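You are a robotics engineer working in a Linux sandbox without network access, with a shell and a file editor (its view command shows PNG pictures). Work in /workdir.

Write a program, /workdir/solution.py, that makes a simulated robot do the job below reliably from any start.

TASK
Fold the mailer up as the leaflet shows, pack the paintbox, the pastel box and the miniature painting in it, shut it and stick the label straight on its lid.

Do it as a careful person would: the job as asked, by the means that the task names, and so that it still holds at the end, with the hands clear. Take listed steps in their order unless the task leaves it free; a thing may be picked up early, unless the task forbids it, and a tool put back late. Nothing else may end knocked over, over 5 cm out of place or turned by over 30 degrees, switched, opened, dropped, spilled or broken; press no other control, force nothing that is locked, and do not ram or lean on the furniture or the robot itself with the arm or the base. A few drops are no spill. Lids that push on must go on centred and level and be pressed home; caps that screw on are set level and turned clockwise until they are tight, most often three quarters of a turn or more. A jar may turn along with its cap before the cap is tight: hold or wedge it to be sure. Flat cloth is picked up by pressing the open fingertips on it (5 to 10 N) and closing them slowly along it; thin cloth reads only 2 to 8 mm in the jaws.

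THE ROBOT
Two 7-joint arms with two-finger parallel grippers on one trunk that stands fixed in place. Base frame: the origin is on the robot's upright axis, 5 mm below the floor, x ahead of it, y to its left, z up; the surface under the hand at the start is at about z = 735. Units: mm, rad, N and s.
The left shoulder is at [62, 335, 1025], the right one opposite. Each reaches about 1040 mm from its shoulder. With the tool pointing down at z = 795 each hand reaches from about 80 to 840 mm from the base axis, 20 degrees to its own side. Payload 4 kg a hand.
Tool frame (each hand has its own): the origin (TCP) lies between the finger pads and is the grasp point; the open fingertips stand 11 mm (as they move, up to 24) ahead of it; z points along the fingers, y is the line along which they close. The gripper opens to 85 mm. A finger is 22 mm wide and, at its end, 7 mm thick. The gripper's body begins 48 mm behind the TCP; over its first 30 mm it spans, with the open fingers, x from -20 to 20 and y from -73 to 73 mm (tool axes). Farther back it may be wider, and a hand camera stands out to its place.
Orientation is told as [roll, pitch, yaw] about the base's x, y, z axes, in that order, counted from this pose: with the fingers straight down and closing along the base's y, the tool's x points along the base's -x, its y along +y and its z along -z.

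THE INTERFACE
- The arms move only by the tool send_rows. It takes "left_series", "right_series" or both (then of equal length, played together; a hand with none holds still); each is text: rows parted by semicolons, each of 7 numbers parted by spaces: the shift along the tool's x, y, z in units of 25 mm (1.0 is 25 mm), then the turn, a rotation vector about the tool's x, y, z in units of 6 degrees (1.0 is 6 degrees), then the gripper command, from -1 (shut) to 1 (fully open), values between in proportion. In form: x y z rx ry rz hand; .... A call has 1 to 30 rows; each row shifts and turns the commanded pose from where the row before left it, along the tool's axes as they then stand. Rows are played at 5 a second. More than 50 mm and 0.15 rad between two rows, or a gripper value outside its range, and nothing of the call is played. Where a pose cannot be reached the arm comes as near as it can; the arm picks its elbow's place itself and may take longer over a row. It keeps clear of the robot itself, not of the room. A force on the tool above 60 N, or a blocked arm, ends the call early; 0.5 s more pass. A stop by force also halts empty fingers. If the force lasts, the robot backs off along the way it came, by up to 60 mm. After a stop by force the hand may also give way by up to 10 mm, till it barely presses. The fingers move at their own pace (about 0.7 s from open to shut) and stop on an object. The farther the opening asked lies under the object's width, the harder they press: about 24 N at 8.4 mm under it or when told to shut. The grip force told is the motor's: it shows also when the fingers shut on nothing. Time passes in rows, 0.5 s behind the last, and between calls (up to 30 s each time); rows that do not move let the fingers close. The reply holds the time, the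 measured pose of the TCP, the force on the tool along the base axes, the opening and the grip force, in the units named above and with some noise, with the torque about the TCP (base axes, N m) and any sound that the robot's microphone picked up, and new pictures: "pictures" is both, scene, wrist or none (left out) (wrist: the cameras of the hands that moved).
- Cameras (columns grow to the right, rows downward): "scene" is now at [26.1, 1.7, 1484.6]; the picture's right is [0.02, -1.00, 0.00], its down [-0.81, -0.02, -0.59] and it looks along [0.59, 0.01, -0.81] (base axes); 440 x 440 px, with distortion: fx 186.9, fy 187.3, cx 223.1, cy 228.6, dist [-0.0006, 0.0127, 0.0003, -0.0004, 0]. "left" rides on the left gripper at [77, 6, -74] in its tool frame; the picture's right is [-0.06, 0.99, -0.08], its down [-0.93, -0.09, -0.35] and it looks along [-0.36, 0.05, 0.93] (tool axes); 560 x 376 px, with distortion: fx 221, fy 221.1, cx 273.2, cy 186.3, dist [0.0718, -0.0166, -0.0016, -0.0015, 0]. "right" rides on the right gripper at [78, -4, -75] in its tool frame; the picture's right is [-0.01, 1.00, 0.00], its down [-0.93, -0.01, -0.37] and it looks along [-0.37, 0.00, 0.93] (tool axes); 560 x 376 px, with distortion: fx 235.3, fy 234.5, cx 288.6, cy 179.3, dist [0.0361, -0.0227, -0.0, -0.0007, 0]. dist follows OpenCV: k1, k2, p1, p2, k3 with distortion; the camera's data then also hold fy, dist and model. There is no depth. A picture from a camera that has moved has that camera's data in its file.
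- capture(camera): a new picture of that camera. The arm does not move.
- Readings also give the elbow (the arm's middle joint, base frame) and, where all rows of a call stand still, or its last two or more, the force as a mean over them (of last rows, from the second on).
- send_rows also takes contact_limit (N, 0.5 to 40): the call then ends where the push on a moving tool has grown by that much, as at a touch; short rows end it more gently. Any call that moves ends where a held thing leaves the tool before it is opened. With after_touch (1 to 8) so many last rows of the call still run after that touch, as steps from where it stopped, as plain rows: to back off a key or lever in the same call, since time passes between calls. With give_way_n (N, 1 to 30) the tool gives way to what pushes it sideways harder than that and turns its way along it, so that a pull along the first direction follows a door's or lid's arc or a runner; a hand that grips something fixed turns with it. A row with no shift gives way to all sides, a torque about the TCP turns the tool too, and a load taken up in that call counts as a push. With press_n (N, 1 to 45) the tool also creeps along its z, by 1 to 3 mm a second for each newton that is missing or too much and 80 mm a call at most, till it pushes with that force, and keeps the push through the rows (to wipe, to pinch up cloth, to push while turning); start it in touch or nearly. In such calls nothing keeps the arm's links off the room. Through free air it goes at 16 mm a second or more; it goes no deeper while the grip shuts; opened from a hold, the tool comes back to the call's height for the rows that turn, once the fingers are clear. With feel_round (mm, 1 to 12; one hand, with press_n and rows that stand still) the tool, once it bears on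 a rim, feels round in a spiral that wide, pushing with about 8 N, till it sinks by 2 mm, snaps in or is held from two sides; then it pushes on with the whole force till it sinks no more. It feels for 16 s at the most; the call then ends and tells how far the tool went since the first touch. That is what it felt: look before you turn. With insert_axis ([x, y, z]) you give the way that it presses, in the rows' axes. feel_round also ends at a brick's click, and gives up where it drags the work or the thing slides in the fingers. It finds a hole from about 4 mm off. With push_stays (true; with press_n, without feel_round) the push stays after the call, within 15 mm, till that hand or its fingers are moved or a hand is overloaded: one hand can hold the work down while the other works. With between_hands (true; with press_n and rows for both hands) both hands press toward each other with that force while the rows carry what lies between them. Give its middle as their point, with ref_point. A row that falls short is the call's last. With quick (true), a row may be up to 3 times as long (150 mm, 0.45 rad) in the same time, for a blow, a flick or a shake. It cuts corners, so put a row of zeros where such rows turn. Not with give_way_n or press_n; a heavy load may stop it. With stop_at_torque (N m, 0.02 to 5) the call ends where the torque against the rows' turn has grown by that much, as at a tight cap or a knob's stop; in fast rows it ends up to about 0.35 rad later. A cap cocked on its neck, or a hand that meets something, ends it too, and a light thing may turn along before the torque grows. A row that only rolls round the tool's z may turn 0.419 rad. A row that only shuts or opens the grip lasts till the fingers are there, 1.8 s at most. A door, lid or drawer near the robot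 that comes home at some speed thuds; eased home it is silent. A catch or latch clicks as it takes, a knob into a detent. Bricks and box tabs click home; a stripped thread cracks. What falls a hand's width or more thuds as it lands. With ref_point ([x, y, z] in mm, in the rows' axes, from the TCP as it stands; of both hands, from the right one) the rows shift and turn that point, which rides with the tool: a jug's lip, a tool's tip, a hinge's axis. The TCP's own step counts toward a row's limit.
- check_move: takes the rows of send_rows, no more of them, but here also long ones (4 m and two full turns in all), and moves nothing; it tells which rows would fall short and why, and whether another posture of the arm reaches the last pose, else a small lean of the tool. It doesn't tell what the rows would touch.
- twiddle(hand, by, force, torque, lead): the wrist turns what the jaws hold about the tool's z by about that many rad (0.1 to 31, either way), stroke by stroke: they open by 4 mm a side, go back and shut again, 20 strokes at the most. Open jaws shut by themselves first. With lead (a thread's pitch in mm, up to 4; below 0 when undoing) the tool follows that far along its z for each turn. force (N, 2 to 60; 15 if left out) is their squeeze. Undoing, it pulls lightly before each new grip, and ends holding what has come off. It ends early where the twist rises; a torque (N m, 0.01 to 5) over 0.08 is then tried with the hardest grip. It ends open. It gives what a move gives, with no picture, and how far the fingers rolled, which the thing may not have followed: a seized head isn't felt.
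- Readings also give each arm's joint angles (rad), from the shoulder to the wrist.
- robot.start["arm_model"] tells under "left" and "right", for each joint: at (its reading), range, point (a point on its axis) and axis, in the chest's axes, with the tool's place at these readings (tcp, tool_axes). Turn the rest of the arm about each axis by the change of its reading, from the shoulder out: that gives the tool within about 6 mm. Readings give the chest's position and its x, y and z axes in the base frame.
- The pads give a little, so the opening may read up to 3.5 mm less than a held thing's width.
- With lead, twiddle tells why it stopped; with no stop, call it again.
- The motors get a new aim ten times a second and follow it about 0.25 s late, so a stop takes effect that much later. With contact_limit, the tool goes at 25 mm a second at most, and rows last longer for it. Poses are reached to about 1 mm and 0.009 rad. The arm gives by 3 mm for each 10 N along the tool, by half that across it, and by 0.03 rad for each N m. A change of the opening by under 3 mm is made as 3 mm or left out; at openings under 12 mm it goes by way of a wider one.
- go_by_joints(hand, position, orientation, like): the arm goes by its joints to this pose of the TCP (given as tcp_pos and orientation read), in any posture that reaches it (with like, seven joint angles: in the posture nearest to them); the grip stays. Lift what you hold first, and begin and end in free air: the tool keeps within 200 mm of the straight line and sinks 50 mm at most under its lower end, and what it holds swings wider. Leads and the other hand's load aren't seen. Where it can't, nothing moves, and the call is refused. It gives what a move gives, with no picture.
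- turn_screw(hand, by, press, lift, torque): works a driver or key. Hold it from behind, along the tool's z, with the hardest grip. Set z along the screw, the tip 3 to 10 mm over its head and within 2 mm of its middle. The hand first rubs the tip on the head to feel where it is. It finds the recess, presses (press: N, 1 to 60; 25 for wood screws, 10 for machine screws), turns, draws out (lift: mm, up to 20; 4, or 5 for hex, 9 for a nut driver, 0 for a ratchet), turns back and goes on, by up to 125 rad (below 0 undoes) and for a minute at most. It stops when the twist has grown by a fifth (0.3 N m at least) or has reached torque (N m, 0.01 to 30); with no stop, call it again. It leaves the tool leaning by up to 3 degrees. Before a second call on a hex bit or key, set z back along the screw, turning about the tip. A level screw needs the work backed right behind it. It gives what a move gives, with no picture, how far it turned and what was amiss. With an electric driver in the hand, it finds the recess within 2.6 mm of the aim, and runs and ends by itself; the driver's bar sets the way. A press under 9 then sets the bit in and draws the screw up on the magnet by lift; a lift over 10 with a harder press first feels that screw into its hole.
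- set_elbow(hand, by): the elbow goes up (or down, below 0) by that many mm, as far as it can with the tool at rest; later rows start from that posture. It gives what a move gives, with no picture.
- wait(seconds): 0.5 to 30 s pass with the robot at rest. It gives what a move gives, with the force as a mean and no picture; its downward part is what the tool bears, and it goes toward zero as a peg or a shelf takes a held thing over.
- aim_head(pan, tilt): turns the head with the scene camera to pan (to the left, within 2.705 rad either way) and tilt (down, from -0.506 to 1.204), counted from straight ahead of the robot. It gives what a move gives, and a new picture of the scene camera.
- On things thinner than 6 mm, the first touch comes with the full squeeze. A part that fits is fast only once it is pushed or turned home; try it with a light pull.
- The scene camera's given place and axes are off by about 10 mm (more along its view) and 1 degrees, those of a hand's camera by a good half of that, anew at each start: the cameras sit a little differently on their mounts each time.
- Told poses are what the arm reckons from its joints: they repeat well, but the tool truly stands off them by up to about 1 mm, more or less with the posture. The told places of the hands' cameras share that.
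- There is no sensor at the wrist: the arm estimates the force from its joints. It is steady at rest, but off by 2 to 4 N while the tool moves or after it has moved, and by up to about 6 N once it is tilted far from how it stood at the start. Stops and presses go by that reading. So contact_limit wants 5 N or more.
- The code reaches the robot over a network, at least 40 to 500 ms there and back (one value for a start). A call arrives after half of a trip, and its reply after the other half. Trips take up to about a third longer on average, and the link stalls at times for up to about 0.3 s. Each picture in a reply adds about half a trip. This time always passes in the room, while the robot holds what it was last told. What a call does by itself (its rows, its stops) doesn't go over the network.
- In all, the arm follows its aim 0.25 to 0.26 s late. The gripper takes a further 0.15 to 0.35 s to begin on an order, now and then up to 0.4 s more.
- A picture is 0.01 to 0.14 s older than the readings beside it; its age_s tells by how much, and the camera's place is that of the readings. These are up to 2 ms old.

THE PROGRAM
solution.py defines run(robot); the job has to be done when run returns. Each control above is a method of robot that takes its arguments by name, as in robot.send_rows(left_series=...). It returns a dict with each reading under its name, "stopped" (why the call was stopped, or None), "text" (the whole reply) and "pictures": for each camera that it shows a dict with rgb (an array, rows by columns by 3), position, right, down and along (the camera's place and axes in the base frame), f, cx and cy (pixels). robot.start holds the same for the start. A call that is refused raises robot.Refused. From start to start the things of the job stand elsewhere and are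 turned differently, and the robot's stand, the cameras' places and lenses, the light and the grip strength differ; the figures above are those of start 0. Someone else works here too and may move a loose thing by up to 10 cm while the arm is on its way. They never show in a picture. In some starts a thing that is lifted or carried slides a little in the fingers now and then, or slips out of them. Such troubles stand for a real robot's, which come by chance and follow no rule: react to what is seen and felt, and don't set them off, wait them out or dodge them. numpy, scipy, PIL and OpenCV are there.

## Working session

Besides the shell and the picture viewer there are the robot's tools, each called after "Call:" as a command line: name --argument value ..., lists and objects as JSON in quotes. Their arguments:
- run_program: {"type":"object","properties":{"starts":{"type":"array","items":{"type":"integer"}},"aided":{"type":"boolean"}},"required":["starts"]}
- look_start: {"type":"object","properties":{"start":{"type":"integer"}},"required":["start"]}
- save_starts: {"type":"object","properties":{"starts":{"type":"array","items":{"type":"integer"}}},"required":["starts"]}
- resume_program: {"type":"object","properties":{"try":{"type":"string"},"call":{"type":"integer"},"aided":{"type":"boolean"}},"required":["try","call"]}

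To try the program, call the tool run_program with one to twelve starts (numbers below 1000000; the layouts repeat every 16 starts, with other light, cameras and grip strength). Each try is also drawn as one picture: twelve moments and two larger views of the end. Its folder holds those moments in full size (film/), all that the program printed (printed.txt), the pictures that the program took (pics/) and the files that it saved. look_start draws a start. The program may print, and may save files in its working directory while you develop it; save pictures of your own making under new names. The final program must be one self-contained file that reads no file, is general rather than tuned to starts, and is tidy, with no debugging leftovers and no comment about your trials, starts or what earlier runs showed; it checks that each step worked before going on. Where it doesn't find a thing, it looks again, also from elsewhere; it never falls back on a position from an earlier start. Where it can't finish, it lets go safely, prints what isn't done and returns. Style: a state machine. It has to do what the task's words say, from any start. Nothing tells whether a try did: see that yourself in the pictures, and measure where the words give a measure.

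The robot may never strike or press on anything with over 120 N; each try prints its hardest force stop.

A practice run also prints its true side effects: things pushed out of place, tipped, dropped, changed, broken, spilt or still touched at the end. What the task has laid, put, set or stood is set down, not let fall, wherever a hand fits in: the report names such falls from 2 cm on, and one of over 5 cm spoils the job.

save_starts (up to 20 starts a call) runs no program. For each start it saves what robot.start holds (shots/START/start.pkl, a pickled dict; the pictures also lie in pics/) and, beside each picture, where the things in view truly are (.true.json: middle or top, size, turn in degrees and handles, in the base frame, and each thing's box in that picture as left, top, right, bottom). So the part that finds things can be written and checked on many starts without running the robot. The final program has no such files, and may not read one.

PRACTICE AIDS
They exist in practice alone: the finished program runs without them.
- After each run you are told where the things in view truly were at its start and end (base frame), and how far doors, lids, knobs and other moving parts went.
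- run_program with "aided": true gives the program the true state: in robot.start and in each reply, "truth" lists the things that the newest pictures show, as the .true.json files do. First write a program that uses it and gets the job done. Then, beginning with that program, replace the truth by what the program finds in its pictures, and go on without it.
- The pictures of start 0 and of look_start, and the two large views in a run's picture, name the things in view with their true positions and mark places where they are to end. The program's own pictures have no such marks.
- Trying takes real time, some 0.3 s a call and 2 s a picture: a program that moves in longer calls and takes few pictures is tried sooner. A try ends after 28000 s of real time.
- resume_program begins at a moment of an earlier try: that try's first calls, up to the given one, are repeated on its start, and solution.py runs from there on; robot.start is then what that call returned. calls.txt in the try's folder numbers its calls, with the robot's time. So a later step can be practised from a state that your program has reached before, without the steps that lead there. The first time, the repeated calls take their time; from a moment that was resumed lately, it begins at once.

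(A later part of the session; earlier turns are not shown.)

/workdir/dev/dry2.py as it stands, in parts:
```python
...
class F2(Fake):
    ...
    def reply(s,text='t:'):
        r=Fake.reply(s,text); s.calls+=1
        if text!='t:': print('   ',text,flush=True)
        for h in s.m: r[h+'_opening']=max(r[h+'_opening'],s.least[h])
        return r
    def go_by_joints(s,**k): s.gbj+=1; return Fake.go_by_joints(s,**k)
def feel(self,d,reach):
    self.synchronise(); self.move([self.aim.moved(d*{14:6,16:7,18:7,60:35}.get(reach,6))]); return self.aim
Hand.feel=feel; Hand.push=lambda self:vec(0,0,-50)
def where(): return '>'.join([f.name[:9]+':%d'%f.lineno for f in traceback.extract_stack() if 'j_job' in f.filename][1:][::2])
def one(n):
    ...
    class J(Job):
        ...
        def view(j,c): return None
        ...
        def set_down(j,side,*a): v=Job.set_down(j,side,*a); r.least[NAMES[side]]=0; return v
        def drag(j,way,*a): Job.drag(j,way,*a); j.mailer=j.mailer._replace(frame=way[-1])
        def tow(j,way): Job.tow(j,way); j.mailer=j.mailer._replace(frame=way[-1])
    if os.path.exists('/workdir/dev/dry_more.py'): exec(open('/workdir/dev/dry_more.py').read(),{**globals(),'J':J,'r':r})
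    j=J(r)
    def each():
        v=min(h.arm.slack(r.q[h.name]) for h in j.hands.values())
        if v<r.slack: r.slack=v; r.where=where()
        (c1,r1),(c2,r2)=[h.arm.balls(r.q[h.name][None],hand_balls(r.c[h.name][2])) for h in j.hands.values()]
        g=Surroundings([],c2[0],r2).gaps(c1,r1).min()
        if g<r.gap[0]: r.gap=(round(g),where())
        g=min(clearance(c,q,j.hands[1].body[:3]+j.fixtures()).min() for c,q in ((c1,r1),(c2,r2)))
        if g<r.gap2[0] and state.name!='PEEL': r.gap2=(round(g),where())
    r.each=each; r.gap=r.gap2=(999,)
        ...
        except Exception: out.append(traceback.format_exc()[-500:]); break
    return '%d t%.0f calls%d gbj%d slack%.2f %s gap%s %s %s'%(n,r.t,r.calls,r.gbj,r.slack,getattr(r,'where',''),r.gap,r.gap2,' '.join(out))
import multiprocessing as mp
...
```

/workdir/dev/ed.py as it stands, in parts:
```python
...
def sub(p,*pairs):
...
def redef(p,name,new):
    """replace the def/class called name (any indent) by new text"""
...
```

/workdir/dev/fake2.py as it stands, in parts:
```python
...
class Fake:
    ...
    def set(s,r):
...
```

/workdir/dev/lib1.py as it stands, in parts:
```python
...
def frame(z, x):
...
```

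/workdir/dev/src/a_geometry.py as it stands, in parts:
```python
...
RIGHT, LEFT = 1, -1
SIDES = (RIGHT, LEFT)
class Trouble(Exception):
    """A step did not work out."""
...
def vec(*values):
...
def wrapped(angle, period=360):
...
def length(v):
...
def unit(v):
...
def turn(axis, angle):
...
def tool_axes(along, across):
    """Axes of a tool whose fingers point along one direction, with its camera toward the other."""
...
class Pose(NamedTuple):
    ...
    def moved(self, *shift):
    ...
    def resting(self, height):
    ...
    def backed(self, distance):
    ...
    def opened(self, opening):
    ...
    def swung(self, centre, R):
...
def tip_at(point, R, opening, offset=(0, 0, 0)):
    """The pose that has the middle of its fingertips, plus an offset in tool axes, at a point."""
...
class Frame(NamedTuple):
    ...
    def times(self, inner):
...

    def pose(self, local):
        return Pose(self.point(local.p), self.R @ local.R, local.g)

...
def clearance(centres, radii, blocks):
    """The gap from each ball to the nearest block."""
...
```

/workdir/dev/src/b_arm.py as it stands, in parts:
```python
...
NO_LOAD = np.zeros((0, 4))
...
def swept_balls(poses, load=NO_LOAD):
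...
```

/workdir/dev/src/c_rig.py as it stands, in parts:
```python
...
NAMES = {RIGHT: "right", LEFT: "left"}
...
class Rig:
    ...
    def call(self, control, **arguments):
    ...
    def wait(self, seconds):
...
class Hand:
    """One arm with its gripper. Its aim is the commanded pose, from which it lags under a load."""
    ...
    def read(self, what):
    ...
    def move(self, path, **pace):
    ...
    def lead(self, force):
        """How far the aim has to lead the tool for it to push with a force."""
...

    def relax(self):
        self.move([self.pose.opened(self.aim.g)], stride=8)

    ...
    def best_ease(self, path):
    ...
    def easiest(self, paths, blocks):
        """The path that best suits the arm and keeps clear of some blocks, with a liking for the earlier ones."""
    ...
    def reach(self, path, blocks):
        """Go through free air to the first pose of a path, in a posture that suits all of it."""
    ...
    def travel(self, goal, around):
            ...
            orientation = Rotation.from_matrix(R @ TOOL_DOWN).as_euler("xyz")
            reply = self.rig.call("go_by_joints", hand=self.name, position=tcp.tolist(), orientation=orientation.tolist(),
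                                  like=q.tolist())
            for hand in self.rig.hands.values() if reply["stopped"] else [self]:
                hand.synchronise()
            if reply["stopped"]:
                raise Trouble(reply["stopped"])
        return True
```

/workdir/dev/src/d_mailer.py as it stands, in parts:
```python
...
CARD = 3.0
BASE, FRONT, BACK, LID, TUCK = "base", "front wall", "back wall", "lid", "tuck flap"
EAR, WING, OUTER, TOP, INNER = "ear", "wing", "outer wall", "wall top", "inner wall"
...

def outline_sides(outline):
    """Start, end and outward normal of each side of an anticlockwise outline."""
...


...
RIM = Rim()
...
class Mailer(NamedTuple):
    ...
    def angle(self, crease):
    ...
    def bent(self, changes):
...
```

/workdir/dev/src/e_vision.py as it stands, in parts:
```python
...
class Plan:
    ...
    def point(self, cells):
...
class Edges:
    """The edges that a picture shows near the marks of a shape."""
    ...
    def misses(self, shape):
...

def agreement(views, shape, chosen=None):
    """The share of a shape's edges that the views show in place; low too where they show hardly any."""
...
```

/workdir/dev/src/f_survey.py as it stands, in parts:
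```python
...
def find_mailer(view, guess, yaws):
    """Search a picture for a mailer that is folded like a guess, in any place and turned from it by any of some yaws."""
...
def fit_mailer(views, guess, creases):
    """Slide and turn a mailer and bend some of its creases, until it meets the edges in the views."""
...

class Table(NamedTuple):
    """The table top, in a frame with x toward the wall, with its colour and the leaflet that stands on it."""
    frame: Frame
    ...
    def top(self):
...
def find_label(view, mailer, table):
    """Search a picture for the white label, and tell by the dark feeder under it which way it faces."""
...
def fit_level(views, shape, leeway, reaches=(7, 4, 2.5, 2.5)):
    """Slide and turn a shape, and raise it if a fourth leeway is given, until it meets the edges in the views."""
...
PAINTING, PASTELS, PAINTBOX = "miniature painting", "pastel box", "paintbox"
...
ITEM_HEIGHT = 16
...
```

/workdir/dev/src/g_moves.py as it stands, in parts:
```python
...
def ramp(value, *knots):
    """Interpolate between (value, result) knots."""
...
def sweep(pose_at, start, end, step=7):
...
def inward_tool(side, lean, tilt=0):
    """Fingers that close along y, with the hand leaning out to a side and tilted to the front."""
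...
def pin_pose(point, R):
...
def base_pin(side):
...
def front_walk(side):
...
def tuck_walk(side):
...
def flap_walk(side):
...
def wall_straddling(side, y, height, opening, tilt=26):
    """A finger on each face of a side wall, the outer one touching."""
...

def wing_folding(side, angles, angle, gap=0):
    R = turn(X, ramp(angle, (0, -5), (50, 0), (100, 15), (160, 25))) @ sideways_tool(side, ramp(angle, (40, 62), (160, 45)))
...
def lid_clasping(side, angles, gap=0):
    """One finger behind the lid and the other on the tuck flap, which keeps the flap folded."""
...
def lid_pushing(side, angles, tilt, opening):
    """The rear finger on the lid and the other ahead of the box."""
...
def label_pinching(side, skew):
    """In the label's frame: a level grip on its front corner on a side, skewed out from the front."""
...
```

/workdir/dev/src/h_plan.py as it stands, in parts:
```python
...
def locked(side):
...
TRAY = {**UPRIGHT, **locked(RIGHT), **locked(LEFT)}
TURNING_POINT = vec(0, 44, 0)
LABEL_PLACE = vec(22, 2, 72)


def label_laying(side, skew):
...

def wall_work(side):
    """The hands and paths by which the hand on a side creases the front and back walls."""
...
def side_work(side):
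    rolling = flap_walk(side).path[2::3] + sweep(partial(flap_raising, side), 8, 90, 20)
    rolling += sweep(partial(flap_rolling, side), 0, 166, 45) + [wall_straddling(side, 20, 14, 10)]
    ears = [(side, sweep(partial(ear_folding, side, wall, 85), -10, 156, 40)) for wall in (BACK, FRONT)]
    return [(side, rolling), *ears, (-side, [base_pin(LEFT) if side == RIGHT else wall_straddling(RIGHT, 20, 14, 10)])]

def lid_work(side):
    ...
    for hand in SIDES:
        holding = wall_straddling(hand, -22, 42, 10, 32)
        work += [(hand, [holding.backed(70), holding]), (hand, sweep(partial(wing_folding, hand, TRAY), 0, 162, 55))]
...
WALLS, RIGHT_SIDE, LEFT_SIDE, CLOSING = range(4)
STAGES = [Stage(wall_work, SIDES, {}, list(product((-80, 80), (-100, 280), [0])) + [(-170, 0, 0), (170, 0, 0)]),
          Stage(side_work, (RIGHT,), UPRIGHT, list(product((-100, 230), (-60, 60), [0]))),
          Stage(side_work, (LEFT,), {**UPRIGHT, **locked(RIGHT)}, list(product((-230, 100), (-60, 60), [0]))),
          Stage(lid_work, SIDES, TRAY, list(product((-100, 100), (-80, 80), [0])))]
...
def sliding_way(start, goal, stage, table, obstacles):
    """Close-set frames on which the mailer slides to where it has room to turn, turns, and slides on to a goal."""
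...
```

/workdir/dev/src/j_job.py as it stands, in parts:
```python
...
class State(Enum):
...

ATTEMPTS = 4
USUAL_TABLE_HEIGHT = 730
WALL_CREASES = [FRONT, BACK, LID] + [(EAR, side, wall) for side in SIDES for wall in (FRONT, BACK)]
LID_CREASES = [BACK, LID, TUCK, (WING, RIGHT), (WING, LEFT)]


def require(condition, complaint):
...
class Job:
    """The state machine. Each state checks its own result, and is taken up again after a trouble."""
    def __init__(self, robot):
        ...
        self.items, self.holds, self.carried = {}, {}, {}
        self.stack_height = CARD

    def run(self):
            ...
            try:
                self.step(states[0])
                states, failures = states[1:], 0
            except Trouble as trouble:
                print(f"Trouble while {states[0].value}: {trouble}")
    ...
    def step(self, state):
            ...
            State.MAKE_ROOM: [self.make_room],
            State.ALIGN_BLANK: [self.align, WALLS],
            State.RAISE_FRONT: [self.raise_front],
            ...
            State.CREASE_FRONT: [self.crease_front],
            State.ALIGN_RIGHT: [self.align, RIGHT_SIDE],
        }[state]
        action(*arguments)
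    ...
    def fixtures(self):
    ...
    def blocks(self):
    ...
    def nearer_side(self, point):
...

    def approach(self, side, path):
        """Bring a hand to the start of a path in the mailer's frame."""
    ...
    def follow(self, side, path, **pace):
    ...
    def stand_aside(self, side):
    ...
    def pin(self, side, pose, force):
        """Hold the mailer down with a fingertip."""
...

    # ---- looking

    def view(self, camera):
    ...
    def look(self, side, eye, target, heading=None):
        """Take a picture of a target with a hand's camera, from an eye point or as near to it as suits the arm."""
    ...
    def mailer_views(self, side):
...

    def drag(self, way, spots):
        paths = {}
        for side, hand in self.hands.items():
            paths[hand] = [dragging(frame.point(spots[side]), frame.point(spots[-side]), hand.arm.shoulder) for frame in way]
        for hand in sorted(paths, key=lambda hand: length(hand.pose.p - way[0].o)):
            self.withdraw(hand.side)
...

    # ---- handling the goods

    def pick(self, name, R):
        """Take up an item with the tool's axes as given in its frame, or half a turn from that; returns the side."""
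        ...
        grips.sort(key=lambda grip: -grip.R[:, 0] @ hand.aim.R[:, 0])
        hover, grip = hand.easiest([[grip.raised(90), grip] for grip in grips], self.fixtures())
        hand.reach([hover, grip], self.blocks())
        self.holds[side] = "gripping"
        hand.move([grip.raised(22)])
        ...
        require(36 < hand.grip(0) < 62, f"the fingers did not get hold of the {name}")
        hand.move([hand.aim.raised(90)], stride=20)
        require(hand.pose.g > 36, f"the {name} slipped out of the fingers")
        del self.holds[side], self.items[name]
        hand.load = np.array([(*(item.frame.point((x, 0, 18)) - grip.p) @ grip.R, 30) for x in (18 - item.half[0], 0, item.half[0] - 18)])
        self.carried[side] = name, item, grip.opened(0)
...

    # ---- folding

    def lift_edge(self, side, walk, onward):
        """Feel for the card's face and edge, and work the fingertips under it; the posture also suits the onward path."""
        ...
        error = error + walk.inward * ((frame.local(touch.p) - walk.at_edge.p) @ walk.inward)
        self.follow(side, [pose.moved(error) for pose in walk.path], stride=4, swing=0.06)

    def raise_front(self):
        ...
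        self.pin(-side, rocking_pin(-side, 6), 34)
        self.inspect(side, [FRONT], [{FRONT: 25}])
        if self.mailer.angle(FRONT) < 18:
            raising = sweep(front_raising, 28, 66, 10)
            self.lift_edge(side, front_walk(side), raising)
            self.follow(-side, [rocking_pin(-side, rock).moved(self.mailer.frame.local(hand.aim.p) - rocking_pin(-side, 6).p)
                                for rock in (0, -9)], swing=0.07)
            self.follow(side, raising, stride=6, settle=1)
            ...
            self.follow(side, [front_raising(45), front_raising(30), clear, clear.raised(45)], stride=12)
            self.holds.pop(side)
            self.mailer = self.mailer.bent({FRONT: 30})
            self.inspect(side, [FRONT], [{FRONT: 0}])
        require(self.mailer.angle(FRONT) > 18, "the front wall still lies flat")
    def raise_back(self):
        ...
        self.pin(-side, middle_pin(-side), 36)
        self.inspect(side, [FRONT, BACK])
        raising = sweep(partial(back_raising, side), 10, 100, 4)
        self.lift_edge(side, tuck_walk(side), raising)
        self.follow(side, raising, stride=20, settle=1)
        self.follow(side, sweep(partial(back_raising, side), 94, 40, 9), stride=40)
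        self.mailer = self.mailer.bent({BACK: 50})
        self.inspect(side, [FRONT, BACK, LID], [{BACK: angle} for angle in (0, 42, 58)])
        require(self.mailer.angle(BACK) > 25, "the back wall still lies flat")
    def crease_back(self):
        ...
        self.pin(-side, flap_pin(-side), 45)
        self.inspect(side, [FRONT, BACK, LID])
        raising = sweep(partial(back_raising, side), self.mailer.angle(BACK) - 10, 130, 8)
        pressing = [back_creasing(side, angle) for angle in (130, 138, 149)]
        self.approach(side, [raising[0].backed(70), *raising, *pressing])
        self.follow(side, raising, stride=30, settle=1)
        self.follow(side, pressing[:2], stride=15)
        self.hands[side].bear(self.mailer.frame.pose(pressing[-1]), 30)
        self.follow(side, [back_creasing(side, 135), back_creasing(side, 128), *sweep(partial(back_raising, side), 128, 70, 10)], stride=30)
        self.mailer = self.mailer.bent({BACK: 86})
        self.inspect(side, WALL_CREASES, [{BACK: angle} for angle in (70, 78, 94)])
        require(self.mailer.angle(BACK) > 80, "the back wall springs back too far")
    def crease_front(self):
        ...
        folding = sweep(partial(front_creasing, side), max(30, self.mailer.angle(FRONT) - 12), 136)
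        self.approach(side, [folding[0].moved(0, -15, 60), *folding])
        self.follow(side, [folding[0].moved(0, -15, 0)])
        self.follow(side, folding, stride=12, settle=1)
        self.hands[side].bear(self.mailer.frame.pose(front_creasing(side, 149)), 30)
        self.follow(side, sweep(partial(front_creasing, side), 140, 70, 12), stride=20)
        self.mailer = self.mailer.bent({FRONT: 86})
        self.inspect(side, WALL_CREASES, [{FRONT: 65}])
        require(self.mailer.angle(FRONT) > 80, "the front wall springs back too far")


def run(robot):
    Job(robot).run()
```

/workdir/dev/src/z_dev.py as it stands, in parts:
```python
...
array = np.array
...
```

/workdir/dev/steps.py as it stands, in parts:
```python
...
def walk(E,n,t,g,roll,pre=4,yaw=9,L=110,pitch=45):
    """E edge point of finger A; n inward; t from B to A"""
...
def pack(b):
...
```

```bash
cd /workdir; cat > /tmp/e1.py <<'E'
exec(open('/workdir/dev/ed.py').read())
# --- tracker
redef('e','agreement','''
def tally(views, shape, tolerance, chosen=None):
    """How many of a shape's marks the views should show as edges, and how many of them they show in place."""
    sought = met = 0
    for edges in (Edges(view, shape, tolerance + 1.2) for view in views):
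        sought += len(edges.sought) if chosen is None else chosen[edges.sought].sum()
        met += ((abs(edges.misses(shape)) < tolerance) & (chosen is None or chosen[edges.found])).sum()
    return sought, met


def agreement(views, shape, chosen=None):
    """The share of a shape's edges that the views show in place; low too where they show hardly any."""
    sought, met = tally(views, shape, 1.3, chosen)
    return met / (sought + 3)


def evidence(views, tolerance, shape):
    sought, met = tally(views, shape, tolerance)
    return met - 0.4 * sought
''')
sub('d','''def outline_sides(outline):''','''def hangs_on(name, crease):
    return name is not None and (name == crease or hangs_on(PANELS[name].parent, crease))


def outline_sides(outline):''')
sub('f','''class Table(NamedTuple):
    """The table top, in a frame with x toward the wall, with its colour and the leaflet that stands on it."""''','''def track_mailer(views, guess, creases):
    """Fit a mailer to the views, and search the whole range of each crease whose panels then are not where they seem."""
    best = fit_mailer(views, guess, creases)
    for crease in (name for name in PANELS if name in creases):
        if agreement(views, best, np.array([hangs_on(name, crease) for name in PANELS])[RIM.panels]) < 0.6:
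            other = max((best.bent({crease: angle}) for angle in range(-20, 125, 4)), key=partial(evidence, views, 3))
            if abs(other.angle(crease) - best.angle(crease)) > 4:
                best = max(best, fit_mailer(views, other, creases), key=partial(evidence, views, 1.3))
    return best


class Table(NamedTuple):
    """The table top, in a frame with x toward the wall, and the leaflet that stands on it."""''')
# --- moves
redef('g','dragging','''
def dragging(point, partner, shoulder, spin):
    """In the base frame: a fingertip on the card, leaning away from its partner and so that the wrist is in easy reach."""
    apart, to_shoulder = unit(point - partner), (shoulder - point) * (1, 1, 0)
    lean = 0.1 * apart + ramp(length(to_shoulder), (300, -0.4), (560, 0), (800, 0.45)) * unit(to_shoulder)
    return tip_at(point, tool_axes(-Z - lean, turn(Z, spin) @ X), 0).resting(point[2] + CARD)


def flap_dragging(side):
    return pin_pose((side * 205, -10), inward_tool(side, 10))
''')
sub('g','''def wing_folding(''','''def deep_hold(side):
    """The fingers round a side wall, with the palm on its top."""
    return wall_straddling(side, 20, 14, 10)


def light_hold(side):
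    """The fingers round the front end of a side wall, clear of the lid."""
    return wall_straddling(side, -22, 42, 10, 32)


def wing_folding(''')
sub('h','[wall_straddling(side, 20, 14, 10)]','[deep_hold(side)]','wall_straddling(RIGHT, 20, 14, 10)','deep_hold(RIGHT)','wall_straddling(hand, -22, 42, 10, 32)','light_hold(hand)',
'''LABEL_PLACE = vec(22, 2, 72)
''','''DRAGGING_SPOTS = np.array([(205, 0, 0), (118, 190, 0), (0, 265, 0), (-118, 190, 0), (-205, 0, 0), (-122, -90, 0), (0, -95, 0),
                           (122, -90, 0)])
LABEL_PLACE = vec(22, 2, 72)
''')
# --- rig
sub('c','''    def relax(self):''','''    def press(self, force):
        """Push down with a force on what the tool rests against."""
        self.move([self.aim._replace(p=self.pose.p + self.lead(-force * Z))], stride=3, settle=2)

    def relax(self):''',
'''            reply = self.rig.call("go_by_joints", hand=self.name, position=tcp.tolist(), orientation=orientation.tolist(),
                                  like=q.tolist())
''','''            try:
                reply = self.rig.call("go_by_joints", hand=self.name, position=tcp.tolist(), orientation=orientation.tolist(),
                                      like=q.tolist())
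            except Trouble:
                if abs(q - self.joints).max() < 0.5:
                    raise
                return self.travel((q + self.joints) / 2, around) and self.travel(goal, around)
''')
# --- job
sub('j','''WALL_CREASES = [FRONT, BACK, LID] + [(EAR, side, wall) for side in SIDES for wall in (FRONT, BACK)]
LID_CREASES = [BACK, LID, TUCK, (WING, RIGHT), (WING, LEFT)]
''','','ATTEMPTS = 4','ATTEMPTS = 6',
'''        self.stack_height = CARD
''','''        self.locked_creases, self.stack_height = set(), CARD
''',
'''            try:
                self.step(states[0])
''','''            try:
                if failures and self.places:
                    self.inspect(self.free_side())
                self.step(states[0])
''',
'''            State.ALIGN_RIGHT: [self.align, RIGHT_SIDE],
''','''            State.ALIGN_RIGHT: [self.align, RIGHT_SIDE, self.drag_by_flaps],
            State.RIGHT_EARS: [self.fold_ears, RIGHT],
            State.RIGHT_SIDE: [self.roll_side, RIGHT],
            State.ALIGN_LEFT: [self.align, LEFT_SIDE, self.tow],
            State.LEFT_EARS: [self.fold_ears, LEFT],
            State.LEFT_SIDE: [self.roll_side, LEFT],
            State.ALIGN_TRAY: [self.align, CLOSING, self.tow],
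            State.PACK_PAINTING: [self.pack, PAINTING],
            State.PACK_PASTELS: [self.pack, PASTELS],
            State.PACK_PAINTBOX: [self.pack, PAINTBOX],
            State.FIRST_WING: [self.crease_wing, -1],
            State.SECOND_WING: [self.crease_wing, 1],
            State.CREASE_TUCK: [self.crease_tuck],
            State.SHUT: [self.shut],
            State.PEEL: [self.peel],
            State.LAY: [self.lay],
            State.SMOOTH: [self.smooth],
            State.FINISH: [self.finish],
''','[self.align, WALLS]','[self.align, WALLS, self.drag_blank]',
'''    def approach(self, side, path):''','''    def free_side(self):
        """The side of the hand that can best be spared to look at the mailer."""
        nearer = self.nearer_side(self.mailer.frame.o)
        return min(SIDES, key=lambda side: (len(self.hands[side].load), self.holds.get(side) == "gripping", side != nearer))

    def approach(self, side, path):''',
'''    # ---- looking
''','''    def hold(self, side, pose, force, onward=()):
        """Hold the mailer by a locked side wall."""
        hand = self.hands[side]
        if self.holds.get(side) != "gripping" or length(hand.pose.p - self.mailer.frame.point(pose.p)) > 12:
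            self.approach(side, [pose.opened(36).backed(80), pose, *onward])
            self.holds[side] = "gripping"
            self.follow(side, [pose.opened(36).backed(3)], stride=12, settle=1)
            hand.grip(0)
        require(4 < hand.pose.g < 16, "the fingers are not round the side wall")
        hand.press(force)

    # ---- looking
''')
redef('j','inspect','''
    def inspect(self, side):
        """Look at the mailer with a hand, and find where it lies and how its loose creases stand."""
        for _ in range(3):
            views = self.mailer_views(side)
            found = track_mailer(views, self.mailer, [name for name in self.mailer.angles if name not in self.locked_creases])
            if agreement(views, found) > 0.5:
                self.mailer = found
                return
            for away in SIDES:
                self.stand_aside(away)
            self.mailer = find_mailer(self.view("scene"), self.mailer, range(-45, 46, 3))
        raise Trouble("the mailer does not look as it should")

    def expect(self, folds):
        self.mailer = self.mailer.bent(folds)
''')
redef('j','align','''
    def align(self, stage, slide):
        """Slide the mailer to the place for a stage, a stroke at a time."""
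        goal = self.places[stage].frame
        for _ in range(9):
            self.inspect(LEFT if slide == self.tow else self.free_side())
            start = self.mailer.frame
            swing = abs(wrapped(goal.yaw - start.yaw))
            if length(goal.o - start.o) < 12 and swing < 4:
                return
            stroke = swing / np.ceil(swing / 62 + 1e-6) + 1
            way = sliding_way(start, goal, STAGES[stage], self.table, self.fixtures())
            slide(list(takewhile(lambda frame: abs(wrapped(frame.yaw - start.yaw)) < stroke, way)))
        raise Trouble("the mailer does not slide to where it is needed")

    def drag_blank(self, way):
        middle_yaw = way[0].yaw + wrapped(way[-1].yaw - way[0].yaw) / 2
        across = unit(np.cross(way[0].o + way[-1].o, Z)) @ turn(Z, middle_yaw)
        spots = dict(zip(SIDES, max(zip(DRAGGING_SPOTS, np.roll(DRAGGING_SPOTS, 4, 0)), key=lambda pair: unit(pair[0] - pair[1]) @ across)))
        self.drag({hand: [dragging(frame.point(spots[side]), frame.point(spots[-side]), hand.arm.shoulder,
                                   side * 30 + wrapped(frame.yaw - middle_yaw)) for frame in way]
                   for side, hand in self.hands.items()})

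    def drag_by_flaps(self, way):
        self.drag({hand: [frame.pose(flap_dragging(side)) for frame in way] for side, hand in self.hands.items()})
''')
sub('j','''    def drag(self, way, spots):
        paths = {}
        for side, hand in self.hands.items():
            paths[hand] = [dragging(frame.point(spots[side]), frame.point(spots[-side]), hand.arm.shoulder) for frame in way]
        for hand in sorted(paths, key=lambda hand: length(hand.pose.p - way[0].o)):''','''    def drag(self, paths):
        """Take the mailer along under two fingertips."""
        for hand in sorted(paths, key=lambda hand: length(hand.pose.p - self.mailer.frame.o)):''','-14 * Z','-18 * Z',
'''    # ---- handling the goods
''','''    def tow(self, way):
        """Take the mailer along by its right wall."""
        hand, start = self.hands[RIGHT], way[0].inverse()
        self.hold(RIGHT, deep_hold(RIGHT), 0, [start.times(frame).pose(deep_hold(RIGHT)) for frame in way])
        hand.move([frame.times(start).pose(hand.aim) for frame in way], stride=15, settle=1)
        self.mailer = self.mailer._replace(frame=way[-1])

    # ---- handling the goods
''',
'''            slide(list(takewhile(lambda frame: abs(wrapped(frame.yaw - start.yaw)) < stroke, way)))
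''','''            way = list(takewhile(lambda frame: abs(wrapped(frame.yaw - start.yaw)) < stroke, way))
            slide(way)
            self.mailer = self.mailer._replace(frame=way[-1])
''','''stride=15, settle=1)
        self.mailer = self.mailer._replace(frame=way[-1])
''','''stride=15, settle=1)
''',
'''    def pick(self, name, R):''','''    def pick(self, name, R, onward=lambda side: []):''',
'''        hover, grip = hand.easiest([[grip.raised(90), grip] for grip in grips], self.fixtures())
        hand.reach([hover, grip], self.blocks())
''','''        path = hand.easiest([[grip.raised(90), grip, grip.raised(120), *onward(side)] for grip in grips], self.fixtures())
        grip = path[1]
        hand.reach(path if hand.best_ease(path) > 0.2 else path[:2], self.blocks())
''','hand.aim.raised(90)], stride=20','hand.aim.raised(120)], stride=20',
'''    # ---- folding
''','''    def pack(self, name):
        """Lay an item on the stack in the middle of the mailer."""
        def way_in(side):
            return self.mailer.frame.path(packing(side, name == PAINTBOX, self.stack_height))

        if not self.carried:
            self.inspect(-self.nearer_side(self.items[name].frame.o))
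            self.pick(name, turn(Y, 0 if name == PAINTBOX else 12) @ tool_axes(-Z, X), way_in)
        side, = self.carried
        hand, path = self.hands[side], way_in(side)
        hand.reach(path, self.blocks())
        hand.move(path[1:-1], stride=20)
        self.stack_height += ITEM_HEIGHT + self.set_down(side, path[-1], 8)
        hand.move([pose.opened(hand.aim.g) for pose in path[-2::-1]], stride=25)
        del self.holds[side]

    # ---- folding
''',
'''        self.inspect(side, [FRONT], [{FRONT: 25}])''','        self.inspect(side)',
'''            self.holds.pop(side)
            self.mailer = self.mailer.bent({FRONT: 30})
            self.inspect(side, [FRONT], [{FRONT: 0}])''','''            del self.holds[side]
            self.inspect(side)''',
'''            self.lift_edge(side, front_walk(side), raising)
''','''            self.lift_edge(side, front_walk(side), raising)
            self.expect({FRONT: 28})
''',
'self.inspect(side, [FRONT, BACK])','self.inspect(side)',
'''        self.lift_edge(side, tuck_walk(side), raising)
''','''        self.lift_edge(side, tuck_walk(side), raising)
        self.expect({BACK: 39, LID: 1})
''',
'''        self.mailer = self.mailer.bent({BACK: 50})
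        self.inspect(side, [FRONT, BACK, LID], [{BACK: angle} for angle in (0, 42, 58)])''','        self.inspect(side)',
'self.inspect(side, [FRONT, BACK, LID])','self.inspect(side)',
'''        self.mailer = self.mailer.bent({BACK: 86})
        self.inspect(side, WALL_CREASES, [{BACK: angle} for angle in (70, 78, 94)])''','        self.inspect(side)',
'''*raising, *pressing])
''','''*raising, *pressing])
        self.expect({BACK: 86, (EAR, RIGHT, BACK): -12, (EAR, LEFT, BACK): -12})
''',
'''        self.mailer = self.mailer.bent({FRONT: 86})
        self.inspect(side, WALL_CREASES, [{FRONT: 65}])''','        self.inspect(side)',
'''-15, 60), *folding])
''','''-15, 60), *folding])
        self.expect({FRONT: 86, (EAR, RIGHT, FRONT): -9, (EAR, LEFT, FRONT): -9})
''',
'''        self.follow(side, [pose.moved(error) for pose in walk.path], stride=4, swing=0.06)
''','''        for pose in walk.path:
            self.follow(side, [pose.moved(error)], stride=4, swing=0.06)
''',
'''"the front wall springs back too far")
''','''"the front wall springs back too far")

    def steady_for(self, side):
        """Hold the mailer with the other hand for work on a side, and look at it."""
        if side == RIGHT:
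            self.pin(LEFT, base_pin(LEFT), 35)
        else:
            self.hold(RIGHT, deep_hold(RIGHT), 28)
        self.inspect(side)

    def overfold(self, side, crease, pose_at, utmost):
        """Push a small flap far round with the fingertips and keep it there, so that it springs back to about square."""
        start, folding = pose_at(self.mailer.angle(crease), 11), sweep(pose_at, self.mailer.angle(crease), utmost)
        self.approach(side, [start.moved(side * 65, 0, 25), start, *folding])
        self.expect({crease: 90})
        self.follow(side, [start.moved(side * 35, 0, 0), start])
        self.follow(side, folding, stride=10, settle=1)
        self.rig.wait(10)
        self.follow(side, [*sweep(pose_at, utmost, 72, 15), pose_at(72).moved(side * 65, 0, 20)], stride=20)
        del self.holds[side]
        self.inspect(side)

    def fold_ears(self, side):
        self.steady_for(side)
        for wall in (BACK, FRONT):
            if self.mailer.angle((EAR, side, wall)) < 72:
                self.overfold(side, (EAR, side, wall), partial(ear_folding, side, wall, self.mailer.angle(wall)), 156)
            require(self.mailer.angle((EAR, side, wall)) >= 72, "an ear still stands out")

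    def roll_side(self, side):
        """Raise a side flap, roll it over the ears and press its tabs into their slots."""
        self.steady_for(side)
        hand, clicks = self.hands[side], self.rig.clicks
        raised, rolled = self.mailer.angle((OUTER, side)), self.mailer.angle((TOP, side)) + self.mailer.angle((INNER, side))
        raising = sweep(partial(flap_raising, side), max(8, raised - 8), 90) if rolled < 45 else []
        rolling = sweep(partial(flap_rolling, side), 0 if raising else 80, 166)
        work = [*raising, *rolling, deep_hold(side)]
        if raised < 12:
            self.lift_edge(side, flap_walk(side), work)
        else:
            self.approach(side, [work[0].moved(side * 80, 0, 0), *work])
        self.expect({(OUTER, side): 50, (TOP, side): 40, (INNER, side): 60})
        self.follow(side, raising or rolling[:1], stride=14, settle=1)
        self.follow(side, rolling, stride=8, settle=2)
        straddling = partial(wall_straddling, side, 20)
        self.follow(side, [straddling(39, 36)], stride=3, settle=2)
        self.follow(side, [straddling(19, 36)], stride=5, settle=1)
        self.holds[side] = "gripping"
        self.follow(side, [straddling(*step).opened(0) for step in ((19, 36), (19, 36), (20, 20))], stride=5, settle=2)
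        for _ in range(2):
            self.follow(side, [straddling(21, hand.pose.g).opened(0)], stride=3, settle=3)
        require(4 < hand.pose.g < 26, "the side wall is not doubled between the fingers")
        home = self.mailer.frame.pose(deep_hold(side)).opened(0)
        for force in (20, 35, 45, 55, 30):
            if force < 50 or self.rig.clicks < clicks + 2:
                hand.move([home.moved(hand.lead(-force * Z))], stride=2, settle=2)
        require(self.rig.clicks >= clicks + 2, "the tabs did not click home")
        self.expect({**locked(side), FRONT: 88, BACK: 88})
        self.locked_creases.update(locked(side))

    # ---- shutting

    def crease_wing(self, which):
        side = which * self.places[CLOSING].side
        self.stand_aside(side) if side not in self.holds else None
        self.hold(-side, light_hold(-side), 8)
        self.inspect(side)
        self.overfold(side, (WING, side), partial(wing_folding, side, self.mailer.angles), 162)
        require(self.mailer.angle((WING, side)) > 86, "the wing still stands out")

    def crease_tuck(self):
        side = self.places[CLOSING].side
        self.hold(-side, light_hold(-side), 8)
        self.inspect(side)
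        hand, pose_at = self.hands[side], partial(tuck_gripping, side, self.mailer.angles)
        folding = sweep(pose_at, self.mailer.angle(TUCK), 90)
        self.approach(side, [folding[0].opened(50).backed(110), *folding])
        self.expect({TUCK: 52})
        self.holds[side] = "gripping"
        self.follow(side, [folding[0].opened(50)], settle=1)
        hand.grip(0)
        self.follow(side, folding, settle=1)
        self.rig.wait(8)
        self.follow(side, sweep(pose_at, 90, 60))
        hand.grip(30)
        self.follow(side, [pose_at(60).opened(30).backed(90)])
        del self.holds[side]
        self.inspect(side)
        require(self.mailer.angle(TUCK) > 40, "the tuck flap still stands up")

    def shut(self):
        """Bring the lid down with its tuck flap held in, until the flap is behind the front wall, and press it home."""
        def clasping(lid, tuck=110, gap=0):
            return lid_clasping(side, {**TRAY, BACK: 91, LID: lid, TUCK: tuck}, gap)

        def pushing(lid, tilt=5, opening=80):
            return lid_pushing(side, {**TRAY, BACK: 91, LID: lid}, tilt, opening)

        def lid_angle():
            return self.mailer.angle(BACK) + self.mailer.angle(LID) - 91

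        side = self.places[CLOSING].side
        hand = self.hands[side]
        self.stand_aside(-side)
        self.inspect(side)
        tucking = sweep(lambda tuck: clasping(lid_angle(), tuck, ramp(tuck, (52, 30), (100, 15))), self.mailer.angle(TUCK), 110)
        lowering = sweep(clasping, lid_angle(), 63, 4)
        pressing = [pushing(63, 25, 62), pushing(63, 15), *sweep(pushing, 65, 89, 5)]
        self.approach(side, [tucking[0].moved(side * 60, 0, 70), *tucking, *lowering, *pressing])
        self.expect({BACK: 90, LID: 90, TUCK: 90})
        self.follow(side, [tucking[0].raised(25)], settle=1)
        self.follow(side, tucking, stride=6, settle=1)
        self.follow(side, lowering[:1], stride=3, settle=2)
        self.follow(side, lowering, settle=1)
        self.follow(side, pressing, stride=5, settle=1)
        hand.move([hand.aim.moved(hand.lead(-15 * Z))], stride=2, settle=2)
        self.rig.wait(10)
        hand.move([hand.aim.raised(40)], stride=5)
        self.inspect(side)
        require(lid_angle() > 85, "the lid is not down")

    # ---- labelling

    def measure_label(self):
        for _ in range(3):
            side = self.nearer_side(self.label.frame.o)
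            self.stand_aside(-side)
            views = [self.look(side, self.label.frame.point((x, -60, 220)), self.label.frame.o) for x in (-80, 80)]
            found = fit_level(views, self.label, (8, 8, 4, 2), (14, 7, 4, 2.5))
            if agreement(views, found) > 0.5:
                self.label = found
                return
            self.stand_aside(side)
            self.label = find_label(self.view("scene"), self.mailer, self.table)
        raise Trouble("the label is not on its feeder")

    def label_paths(self, side, skew):
        """The way to the label's corner, the peeling, the carrying and the lowering over the lid."""
        pinch, laying = label_pinching(side, skew), self.mailer.frame.pose(label_laying(side, skew))
        peeling = sweep(lambda angle: pinch.swung(-16 * Y, turn(X, -angle)), 0, 30)
        peeling = self.label.frame.path([*peeling, peeling[-1].raised(60)])
        carrying = [pose.raised(self.table.frame.o[2] + 190 - pose.p[2]) for pose in (peeling[-1], laying)]
        return self.label.frame.path([pinch.opened(20).backed(50), pinch.opened(20)]), peeling, carrying, [laying]

    def peel(self):
        def merit(grip):
            path = sum(self.label_paths(*grip), [])
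            return min(self.hands[grip[0]].best_ease(path), clearance(*swept_balls(path[:2]), self.table.fixtures() + self.mailer.blocks()).min() / 30)

        self.measure_label()
        self.label_grip = side, _ = max(product(SIDES, (60, 75, 45)), key=merit)
        hand, paths = self.hands[side], self.label_paths(*self.label_grip)
        self.stand_aside(-side)
        hand.reach(sum(paths, []), self.blocks())
        self.holds[side] = "gripping"
        hand.move(paths[0], stride=10, settle=1)
        hand.grip(0)
        hand.move(paths[1], stride=2, swing=0.05)
        del self.holds[side]
        hand.load = np.array([(0, 0, 60, 60)])

    def lay(self):
        """Lower the label until its far edge lies on the lid, tack that down with the other hand, and let go."""
        side = self.label_grip[0]
        hand, (*_, carrying, lowering) = self.hands[side], self.label_paths(*self.label_grip)
        hand.move(carrying, stride=25, swing=0.1)
        hand.move([lowering[0].raised(35)], stride=15)
        hand.move(lowering, stride=4, settle=2)
        hand.load = NO_LOAD
        tack = label_dabbing(-side, -side * 30, 33)
        self.approach(-side, [tack.moved(-side * 40, 0, 75), tack])
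        self.dab(-side, tack)
        hand.grip(12)
        hand.move([hand.aim.moved(self.mailer.frame.R @ vec(side * 12, -27, 6))], stride=3)
        self.holds[side] = "working"
        self.stand_aside(side)

    def dab(self, side, pose):
        hand = self.hands[side]
        self.follow(side, [pose.raised(20)])
        self.follow(side, [pose], stride=6)
        hand.move([hand.aim.moved(hand.lead(-9 * Z))], stride=3, settle=2)

    def smooth(self):
        side = -self.label_grip[0]
        for x, y in ((0, 32), (-33, 32), (33, 0), (0, 0), (-33, 0), (33, -32), (0, -32), (-33, -32)):
            self.hands[side].move([self.hands[side].aim.raised(24)])
            self.dab(side, label_dabbing(side, side * x, y))
        self.inspect(side)

    def finish(self):
        for side in SIDES:
            self.stand_aside(side)
''')
sub('a','''    def pose(self, local):''','''    def inverse(self):
        return Frame(-self.o @ self.R, self.R.T)

    def pose(self, local):''')
sub('g','''def wing_folding(''','''def packing(side, is_long, height):
    """The way in under the lid for an item that is laid down at a height; a long one lies along the mailer."""
    R = turn(X, 5) @ tool_axes(-Z, side * X) if is_long else turn(X, 12) @ tool_axes(-Z, -Y)
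    y = -9 if is_long else -2
    return [tip_at((0, y - ahead, z), R, 48).opened(0) for ahead, z in ((70, 136), (20, 91), (0, 76), (0, height + 6))]


def wing_folding(''')
sub('h','''def wall_work(''','''def label_dabbing(side, x, y):
    return tip_at(LABEL_PLACE + (x, y, 0), inward_tool(side, 15), 0).resting(LABEL_PLACE[2])


def wall_work(''')
E
python3 /tmp/e1.py; python3 - <<'E'
s=open('/workdir/dev/dry2.py').read()
s=s.replace("""        def drag(j,way,*a): Job.drag(j,way,*a); j.mailer=j.mailer._replace(frame=way[-1])
        def tow(j,way): Job.tow(j,way); j.mailer=j.mailer._replace(frame=way[-1])
""","""        def roll_side(j,s): r.least[NAMES[s]]=9; r.click=1; Job.roll_side(j,s); r.click=0
        def hold(j,s,*a): r.least[NAMES[s]]=9; Job.hold(j,s,*a)
        def withdraw(j,s):
            if s in j.holds: r.least[NAMES[s]]=0
            Job.withdraw(j,s)
        def measure_label(j):
            s=j.nearer_side(j.label.frame.o); j.stand_aside(-s); [j.look(s, j.label.frame.point((x, -60, 220)), j.label.frame.o) for x in (-80, 80)]
""").replace("        return r\n    def go_by","        if s.click: r['text']+='click'\n        return r\n    click=0\n    def go_by").replace("' '.join(out))","str(j.label_grip)+' '.join(out))")
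open('/workdir/dev/dry2.py','w').write(s)
E
ls /tmp/places*; time python3 dev/dry2.py X
```

```text
/tmp/places0.txt
/tmp/places1.txt
/tmp/places10.txt
/tmp/places11.txt
/tmp/places12.txt
/tmp/places13.txt
/tmp/places14.txt
/tmp/places15.txt
/tmp/places2.txt
/tmp/places3.txt
/tmp/places4.txt
/tmp/places5.txt
/tmp/places6.txt
/tmp/places7.txt
/tmp/places8.txt
/tmp/places9.txt
0 t653 calls316 gbj40 slack0.17 make_room:315 gap(23, raise_bac:461>approach:125) (7, align:329>drag:347) NoneALIGN_LEFT: the fingers are not round the side wall @[align:329, tow:361, hold:163, require:39]
1 t704 calls350 gbj46 slack0.14 align:329>drag:352 gap(25, raise_bac:461>approach:125) (7, align:329>drag:353) NoneLEFT_EARS: the fingers are not round the side wall @[fold_ears:521, steady_for:505, hold:163, require:39]
2 t754 calls361 gbj58 slack0.13 align:329>drag:352 gap(11, roll_side:543) (-21, align:329>drag:353) NoneALIGN_LEFT: the fingers are not round the side wall @[align:329, tow:361, hold:163, require:39]
3 t669 calls332 gbj43 slack0.19 align:329>drag:352 gap(29, roll_side:544) (5, align:329>drag:347) NoneALIGN_LEFT: the fingers are not round the side wall @[align:329, tow:361, hold:163, require:39]
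4 t679 calls320 gbj59 slack0.04 make_room:315 gap(7, raise_bac:461>approach:125) (-7, crease_fr:489>approach:124) NoneALIGN_LEFT: the fingers are not round the side wall @[align:329, tow:361, hold:163, require:39]
5 t581 calls293 gbj32 slack0.22 make_room:315>set_down:392 gap(31, roll_side:544) (23, align:329>drag:353) NoneALIGN_LEFT: the fingers are not round the side wall @[align:329, tow:361, hold:163, require:39]
6 t633 calls320 gbj44 slack0.21 crease_fr:495 gap(31, roll_side:544) (-53, make_room:315) NoneALIGN_LEFT: the fingers are not round the side wall @[align:329, tow:361, hold:163, require:39]
7 t633 calls320 gbj45 slack0.11 align:329>drag:352 gap(28, raise_bac:461>approach:125) (57, make_room:315>set_down:397) NoneALIGN_LEFT: the fingers are not round the side wall @[align:329, tow:361, hold:163, require:39]
8 t686 calls349 gbj46 slack0.15 crease_fr:497>look:184 gap(25, raise_fro:448>follow:129) (24, align:329>drag:347) NoneALIGN_LEFT: the fingers are not round the side wall @[align:329, tow:361, hold:163, require:39]
9 t653 calls323 gbj48 slack0.25 crease_fr:495 gap(32, roll_side:544) (15, align:329>drag:353) NoneLEFT_EARS: the fingers are not round the side wall @[fold_ears:521, steady_for:505, hold:163, require:39]
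10 t629 calls311 gbj36 slack0.24 align:321>look:184 gap(30, roll_side:544) (21, align:329>drag:353) NoneALIGN_LEFT: the fingers are not round the side wall @[align:329, tow:361, hold:163, require:39]
11 t706 calls351 gbj47 slack0.14 align:329>drag:352 gap(25, raise_bac:461>approach:125) (30, align:329>drag:354) NoneALIGN_LEFT: the fingers are not round the side wall @[align:329, tow:361, hold:163, require:39]
12 t660 calls330 gbj41 slack0.19 align:321>look:184 gap(29, roll_side:544) (23, align:329>drag:353) NoneALIGN_LEFT: the fingers are not round the side wall @[align:329, tow:361, hold:163, require:39]
13 t630 calls314 gbj39 slack0.18 make_room:315>set_down:392 gap(29, roll_side:544) (-13, make_room:315) NoneALIGN_LEFT: the fingers are not round the side wall @[align:329, tow:361, hold:163, require:39]
14 t576 calls292 gbj31 slack0.20 make_room:315>set_down:392 gap(30, roll_side:544) (13, make_room:315) NoneALIGN_LEFT: the fingers are not round the side wall @[align:329, tow:361, hold:163, require:39]
15 t600 calls301 gbj40 slack0.26 align:321>look:184 gap(30, roll_side:544) (22, align:329>drag:353) NoneALIGN_LEFT: the fingers are not round the side wall @[align:329, tow:361, hold:163, require:39]
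real	1m29.747s
user	2m50.507s
sys	0m0.503s
```

```bash
cd /workdir; cat > /tmp/e2.py <<'E'
exec(open('/workdir/dev/ed.py').read())
redef('c','easiest','''
    def merit(self, path, blocks):
        """How well a path suits the arm and keeps clear of some blocks."""
        return min(self.best_ease(path), 0.3 + clearance(*swept_balls(path), blocks + self.body).min() / 50)

    def easiest(self, paths, blocks):
        """The path with the most merit, with a liking for the earlier ones."""
        best = (-np.inf, 0)
        for k, path in enumerate(paths):
            if best[0] < 1 - 0.1 * k:
                best = max(best, (self.merit(path, blocks) - 0.1 * k, k))
        return paths[best[1]]
''')
redef('j','drag_blank','''
    def drag_blank(self, way):
        """Drag the flat blank by the two opposite spots that suit the arms best."""
        def paths_for(spots):
            return {hand: hand.easiest([[dragging(frame.point(spots[side]), frame.point(spots[-side]), hand.arm.shoulder,
                                                  side * heading + wrapped(frame.yaw - middle_yaw)) for frame in way]
                                        for heading in (30, 90, -30)], self.fixtures()) for side, hand in self.hands.items()}

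        middle_yaw = way[0].yaw + wrapped(way[-1].yaw - way[0].yaw) / 2
        across = unit(np.cross(way[0].o + way[-1].o, Z)) @ turn(Z, middle_yaw)
        pairs = sorted(zip(DRAGGING_SPOTS, np.roll(DRAGGING_SPOTS, 4, 0)), key=lambda pair: unit(pair[1] - pair[0]) @ across)
        self.drag(max((paths_for(dict(zip(SIDES, pair))) for pair in pairs[:2]),
                      key=lambda paths: min(hand.merit(path, self.fixtures()) for hand, path in paths.items())))
''')
s=open('/workdir/dev/dry2.py').read()
s=s.replace("""        def hold(j,s,*a): r.least[NAMES[s]]=9; Job.hold(j,s,*a)
""","""        def hold(j,s,*a):
            r.least[NAMES[s]]=9; r.keep=1; Job.hold(j,s,*a); r.keep=0
""").replace("if s in j.holds: r.least","if s in j.holds and not getattr(r,'keep',0) and not r.click: r.least")
s=s.replace("Hand.feel=feel;","Hand.press=lambda s,f:0; Hand.lead=lambda s,f:f*0.02; Hand.feel=feel;")
s=s.replace("r.gap2=(round(g),where())","r.gap2=(round(g),where(),int(np.argmin([min(clearance(c,q,[b]).min() for c,q in ((c1,r1),(c2,r2))) for b in j.hands[1].body[:3]+j.fixtures()])))")
open('/workdir/dev/dry2.py','w').write(s)
E
python3 /tmp/e2.py; time python3 dev/dry2.py X
```

```text
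0 t1443 calls648 gbj131 slack0.15 peel:656 gap(-5, pack:421>look:184) (15, lay:670, 9) (1, 75)
1 t119 calls66 gbj5 slack0.22 align:321>look:184 gap(51, align:321>look:184) (29, align:329>drag:358, 8) NoneALIGN_BLANK: the left arm has no free way to where it is needed @[align:329, drag_blank:343, drag:353]
2 t1189 calls548 gbj109 slack0.12 crease_wi:568>approach:125 gap(12, raise_bac:466>approach:125) (17, align:329>drag:358, 8) NoneSECOND_WING: the left arm has no free way to where it is needed @[crease_wing:570, overfold:516, approach:125]
3 t1411 calls643 gbj113 slack0.03 fold_ears:529>approach:125 gap(2, pack:421>look:184) (-10, fold_ears:529>follow:129, 6) (1, 45)
4 t668 calls315 gbj63 slack0.04 align:329>drag:357 gap(7, raise_bac:466>approach:125) (2, align:329>drag:352, 8) NoneLEFT_EARS: the left arm has no free way to where it is needed @[fold_ears:529, overfold:516, approach:125]
5 t1122 calls517 gbj88 slack0.11 crease_wi:570>approach:125 gap(1, pack:421>look:184) (2, fold_ears:529>follow:129, 6) NoneSHUT: the left arm has no free way to where it is needed @[shut:611, approach:125]
6 t610 calls308 gbj41 slack0.23 crease_fr:500 gap(27, roll_side:549) (-53, make_room:315, 5) NoneLEFT_EARS: the left arm has no free way to where it is needed @[fold_ears:529, overfold:516, approach:125]
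7 t1348 calls629 gbj113 slack0.08 fold_ears:529>follow:129 gap(2, pack:421>look:184) (-4, fold_ears:529>follow:129, 6) (1, 60)
8 t667 calls342 gbj48 slack0.15 crease_fr:502>look:184 gap(26, raise_fro:459) (32, raise_bac:469, 4) NoneLEFT_EARS: the left arm has no free way to where it is needed @[fold_ears:529, overfold:516, approach:125]
9 t1357 calls627 gbj116 slack0.12 shut:611 gap(2, pack:421>look:184) (29, lay:678>withdraw:138, 9) (1, 60)
10 t1354 calls624 gbj108 slack0.12 lay:678>withdraw:138 gap(2, pack:421>look:184) (37, align:329>drag:358, 8) (1, 45)
11 t1529 calls691 gbj146 slack0.12 shut:611 gap(-4, pack:421>look:184) (10, lay:678>withdraw:138, 8) (1, 75)
12 t625 calls315 gbj35 slack0.19 align:321>look:184 gap(27, roll_side:549) (31, align:329>drag:358, 8) NoneLEFT_EARS: the left arm has no free way to where it is needed @[fold_ears:529, overfold:516, approach:125]
13 t1410 calls636 gbj120 slack0.06 lay:678>withdraw:138 gap(2, pack:421>look:184) (-13, make_room:315, 4) (-1, 75)
14 t1355 calls617 gbj115 slack0.00 fold_ears:529>follow:129 gap(-4, pack:421>look:184) (-18, fold_ears:529>follow:129, 6) (1, 75)
15 t1396 calls628 gbj126 slack0.17 shut:611 gap(-4, pack:421>look:184) (-4, lay:675, 9) (1, 75)
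real	2m10.455s
user	4m3.374s
sys	0m0.503s
```

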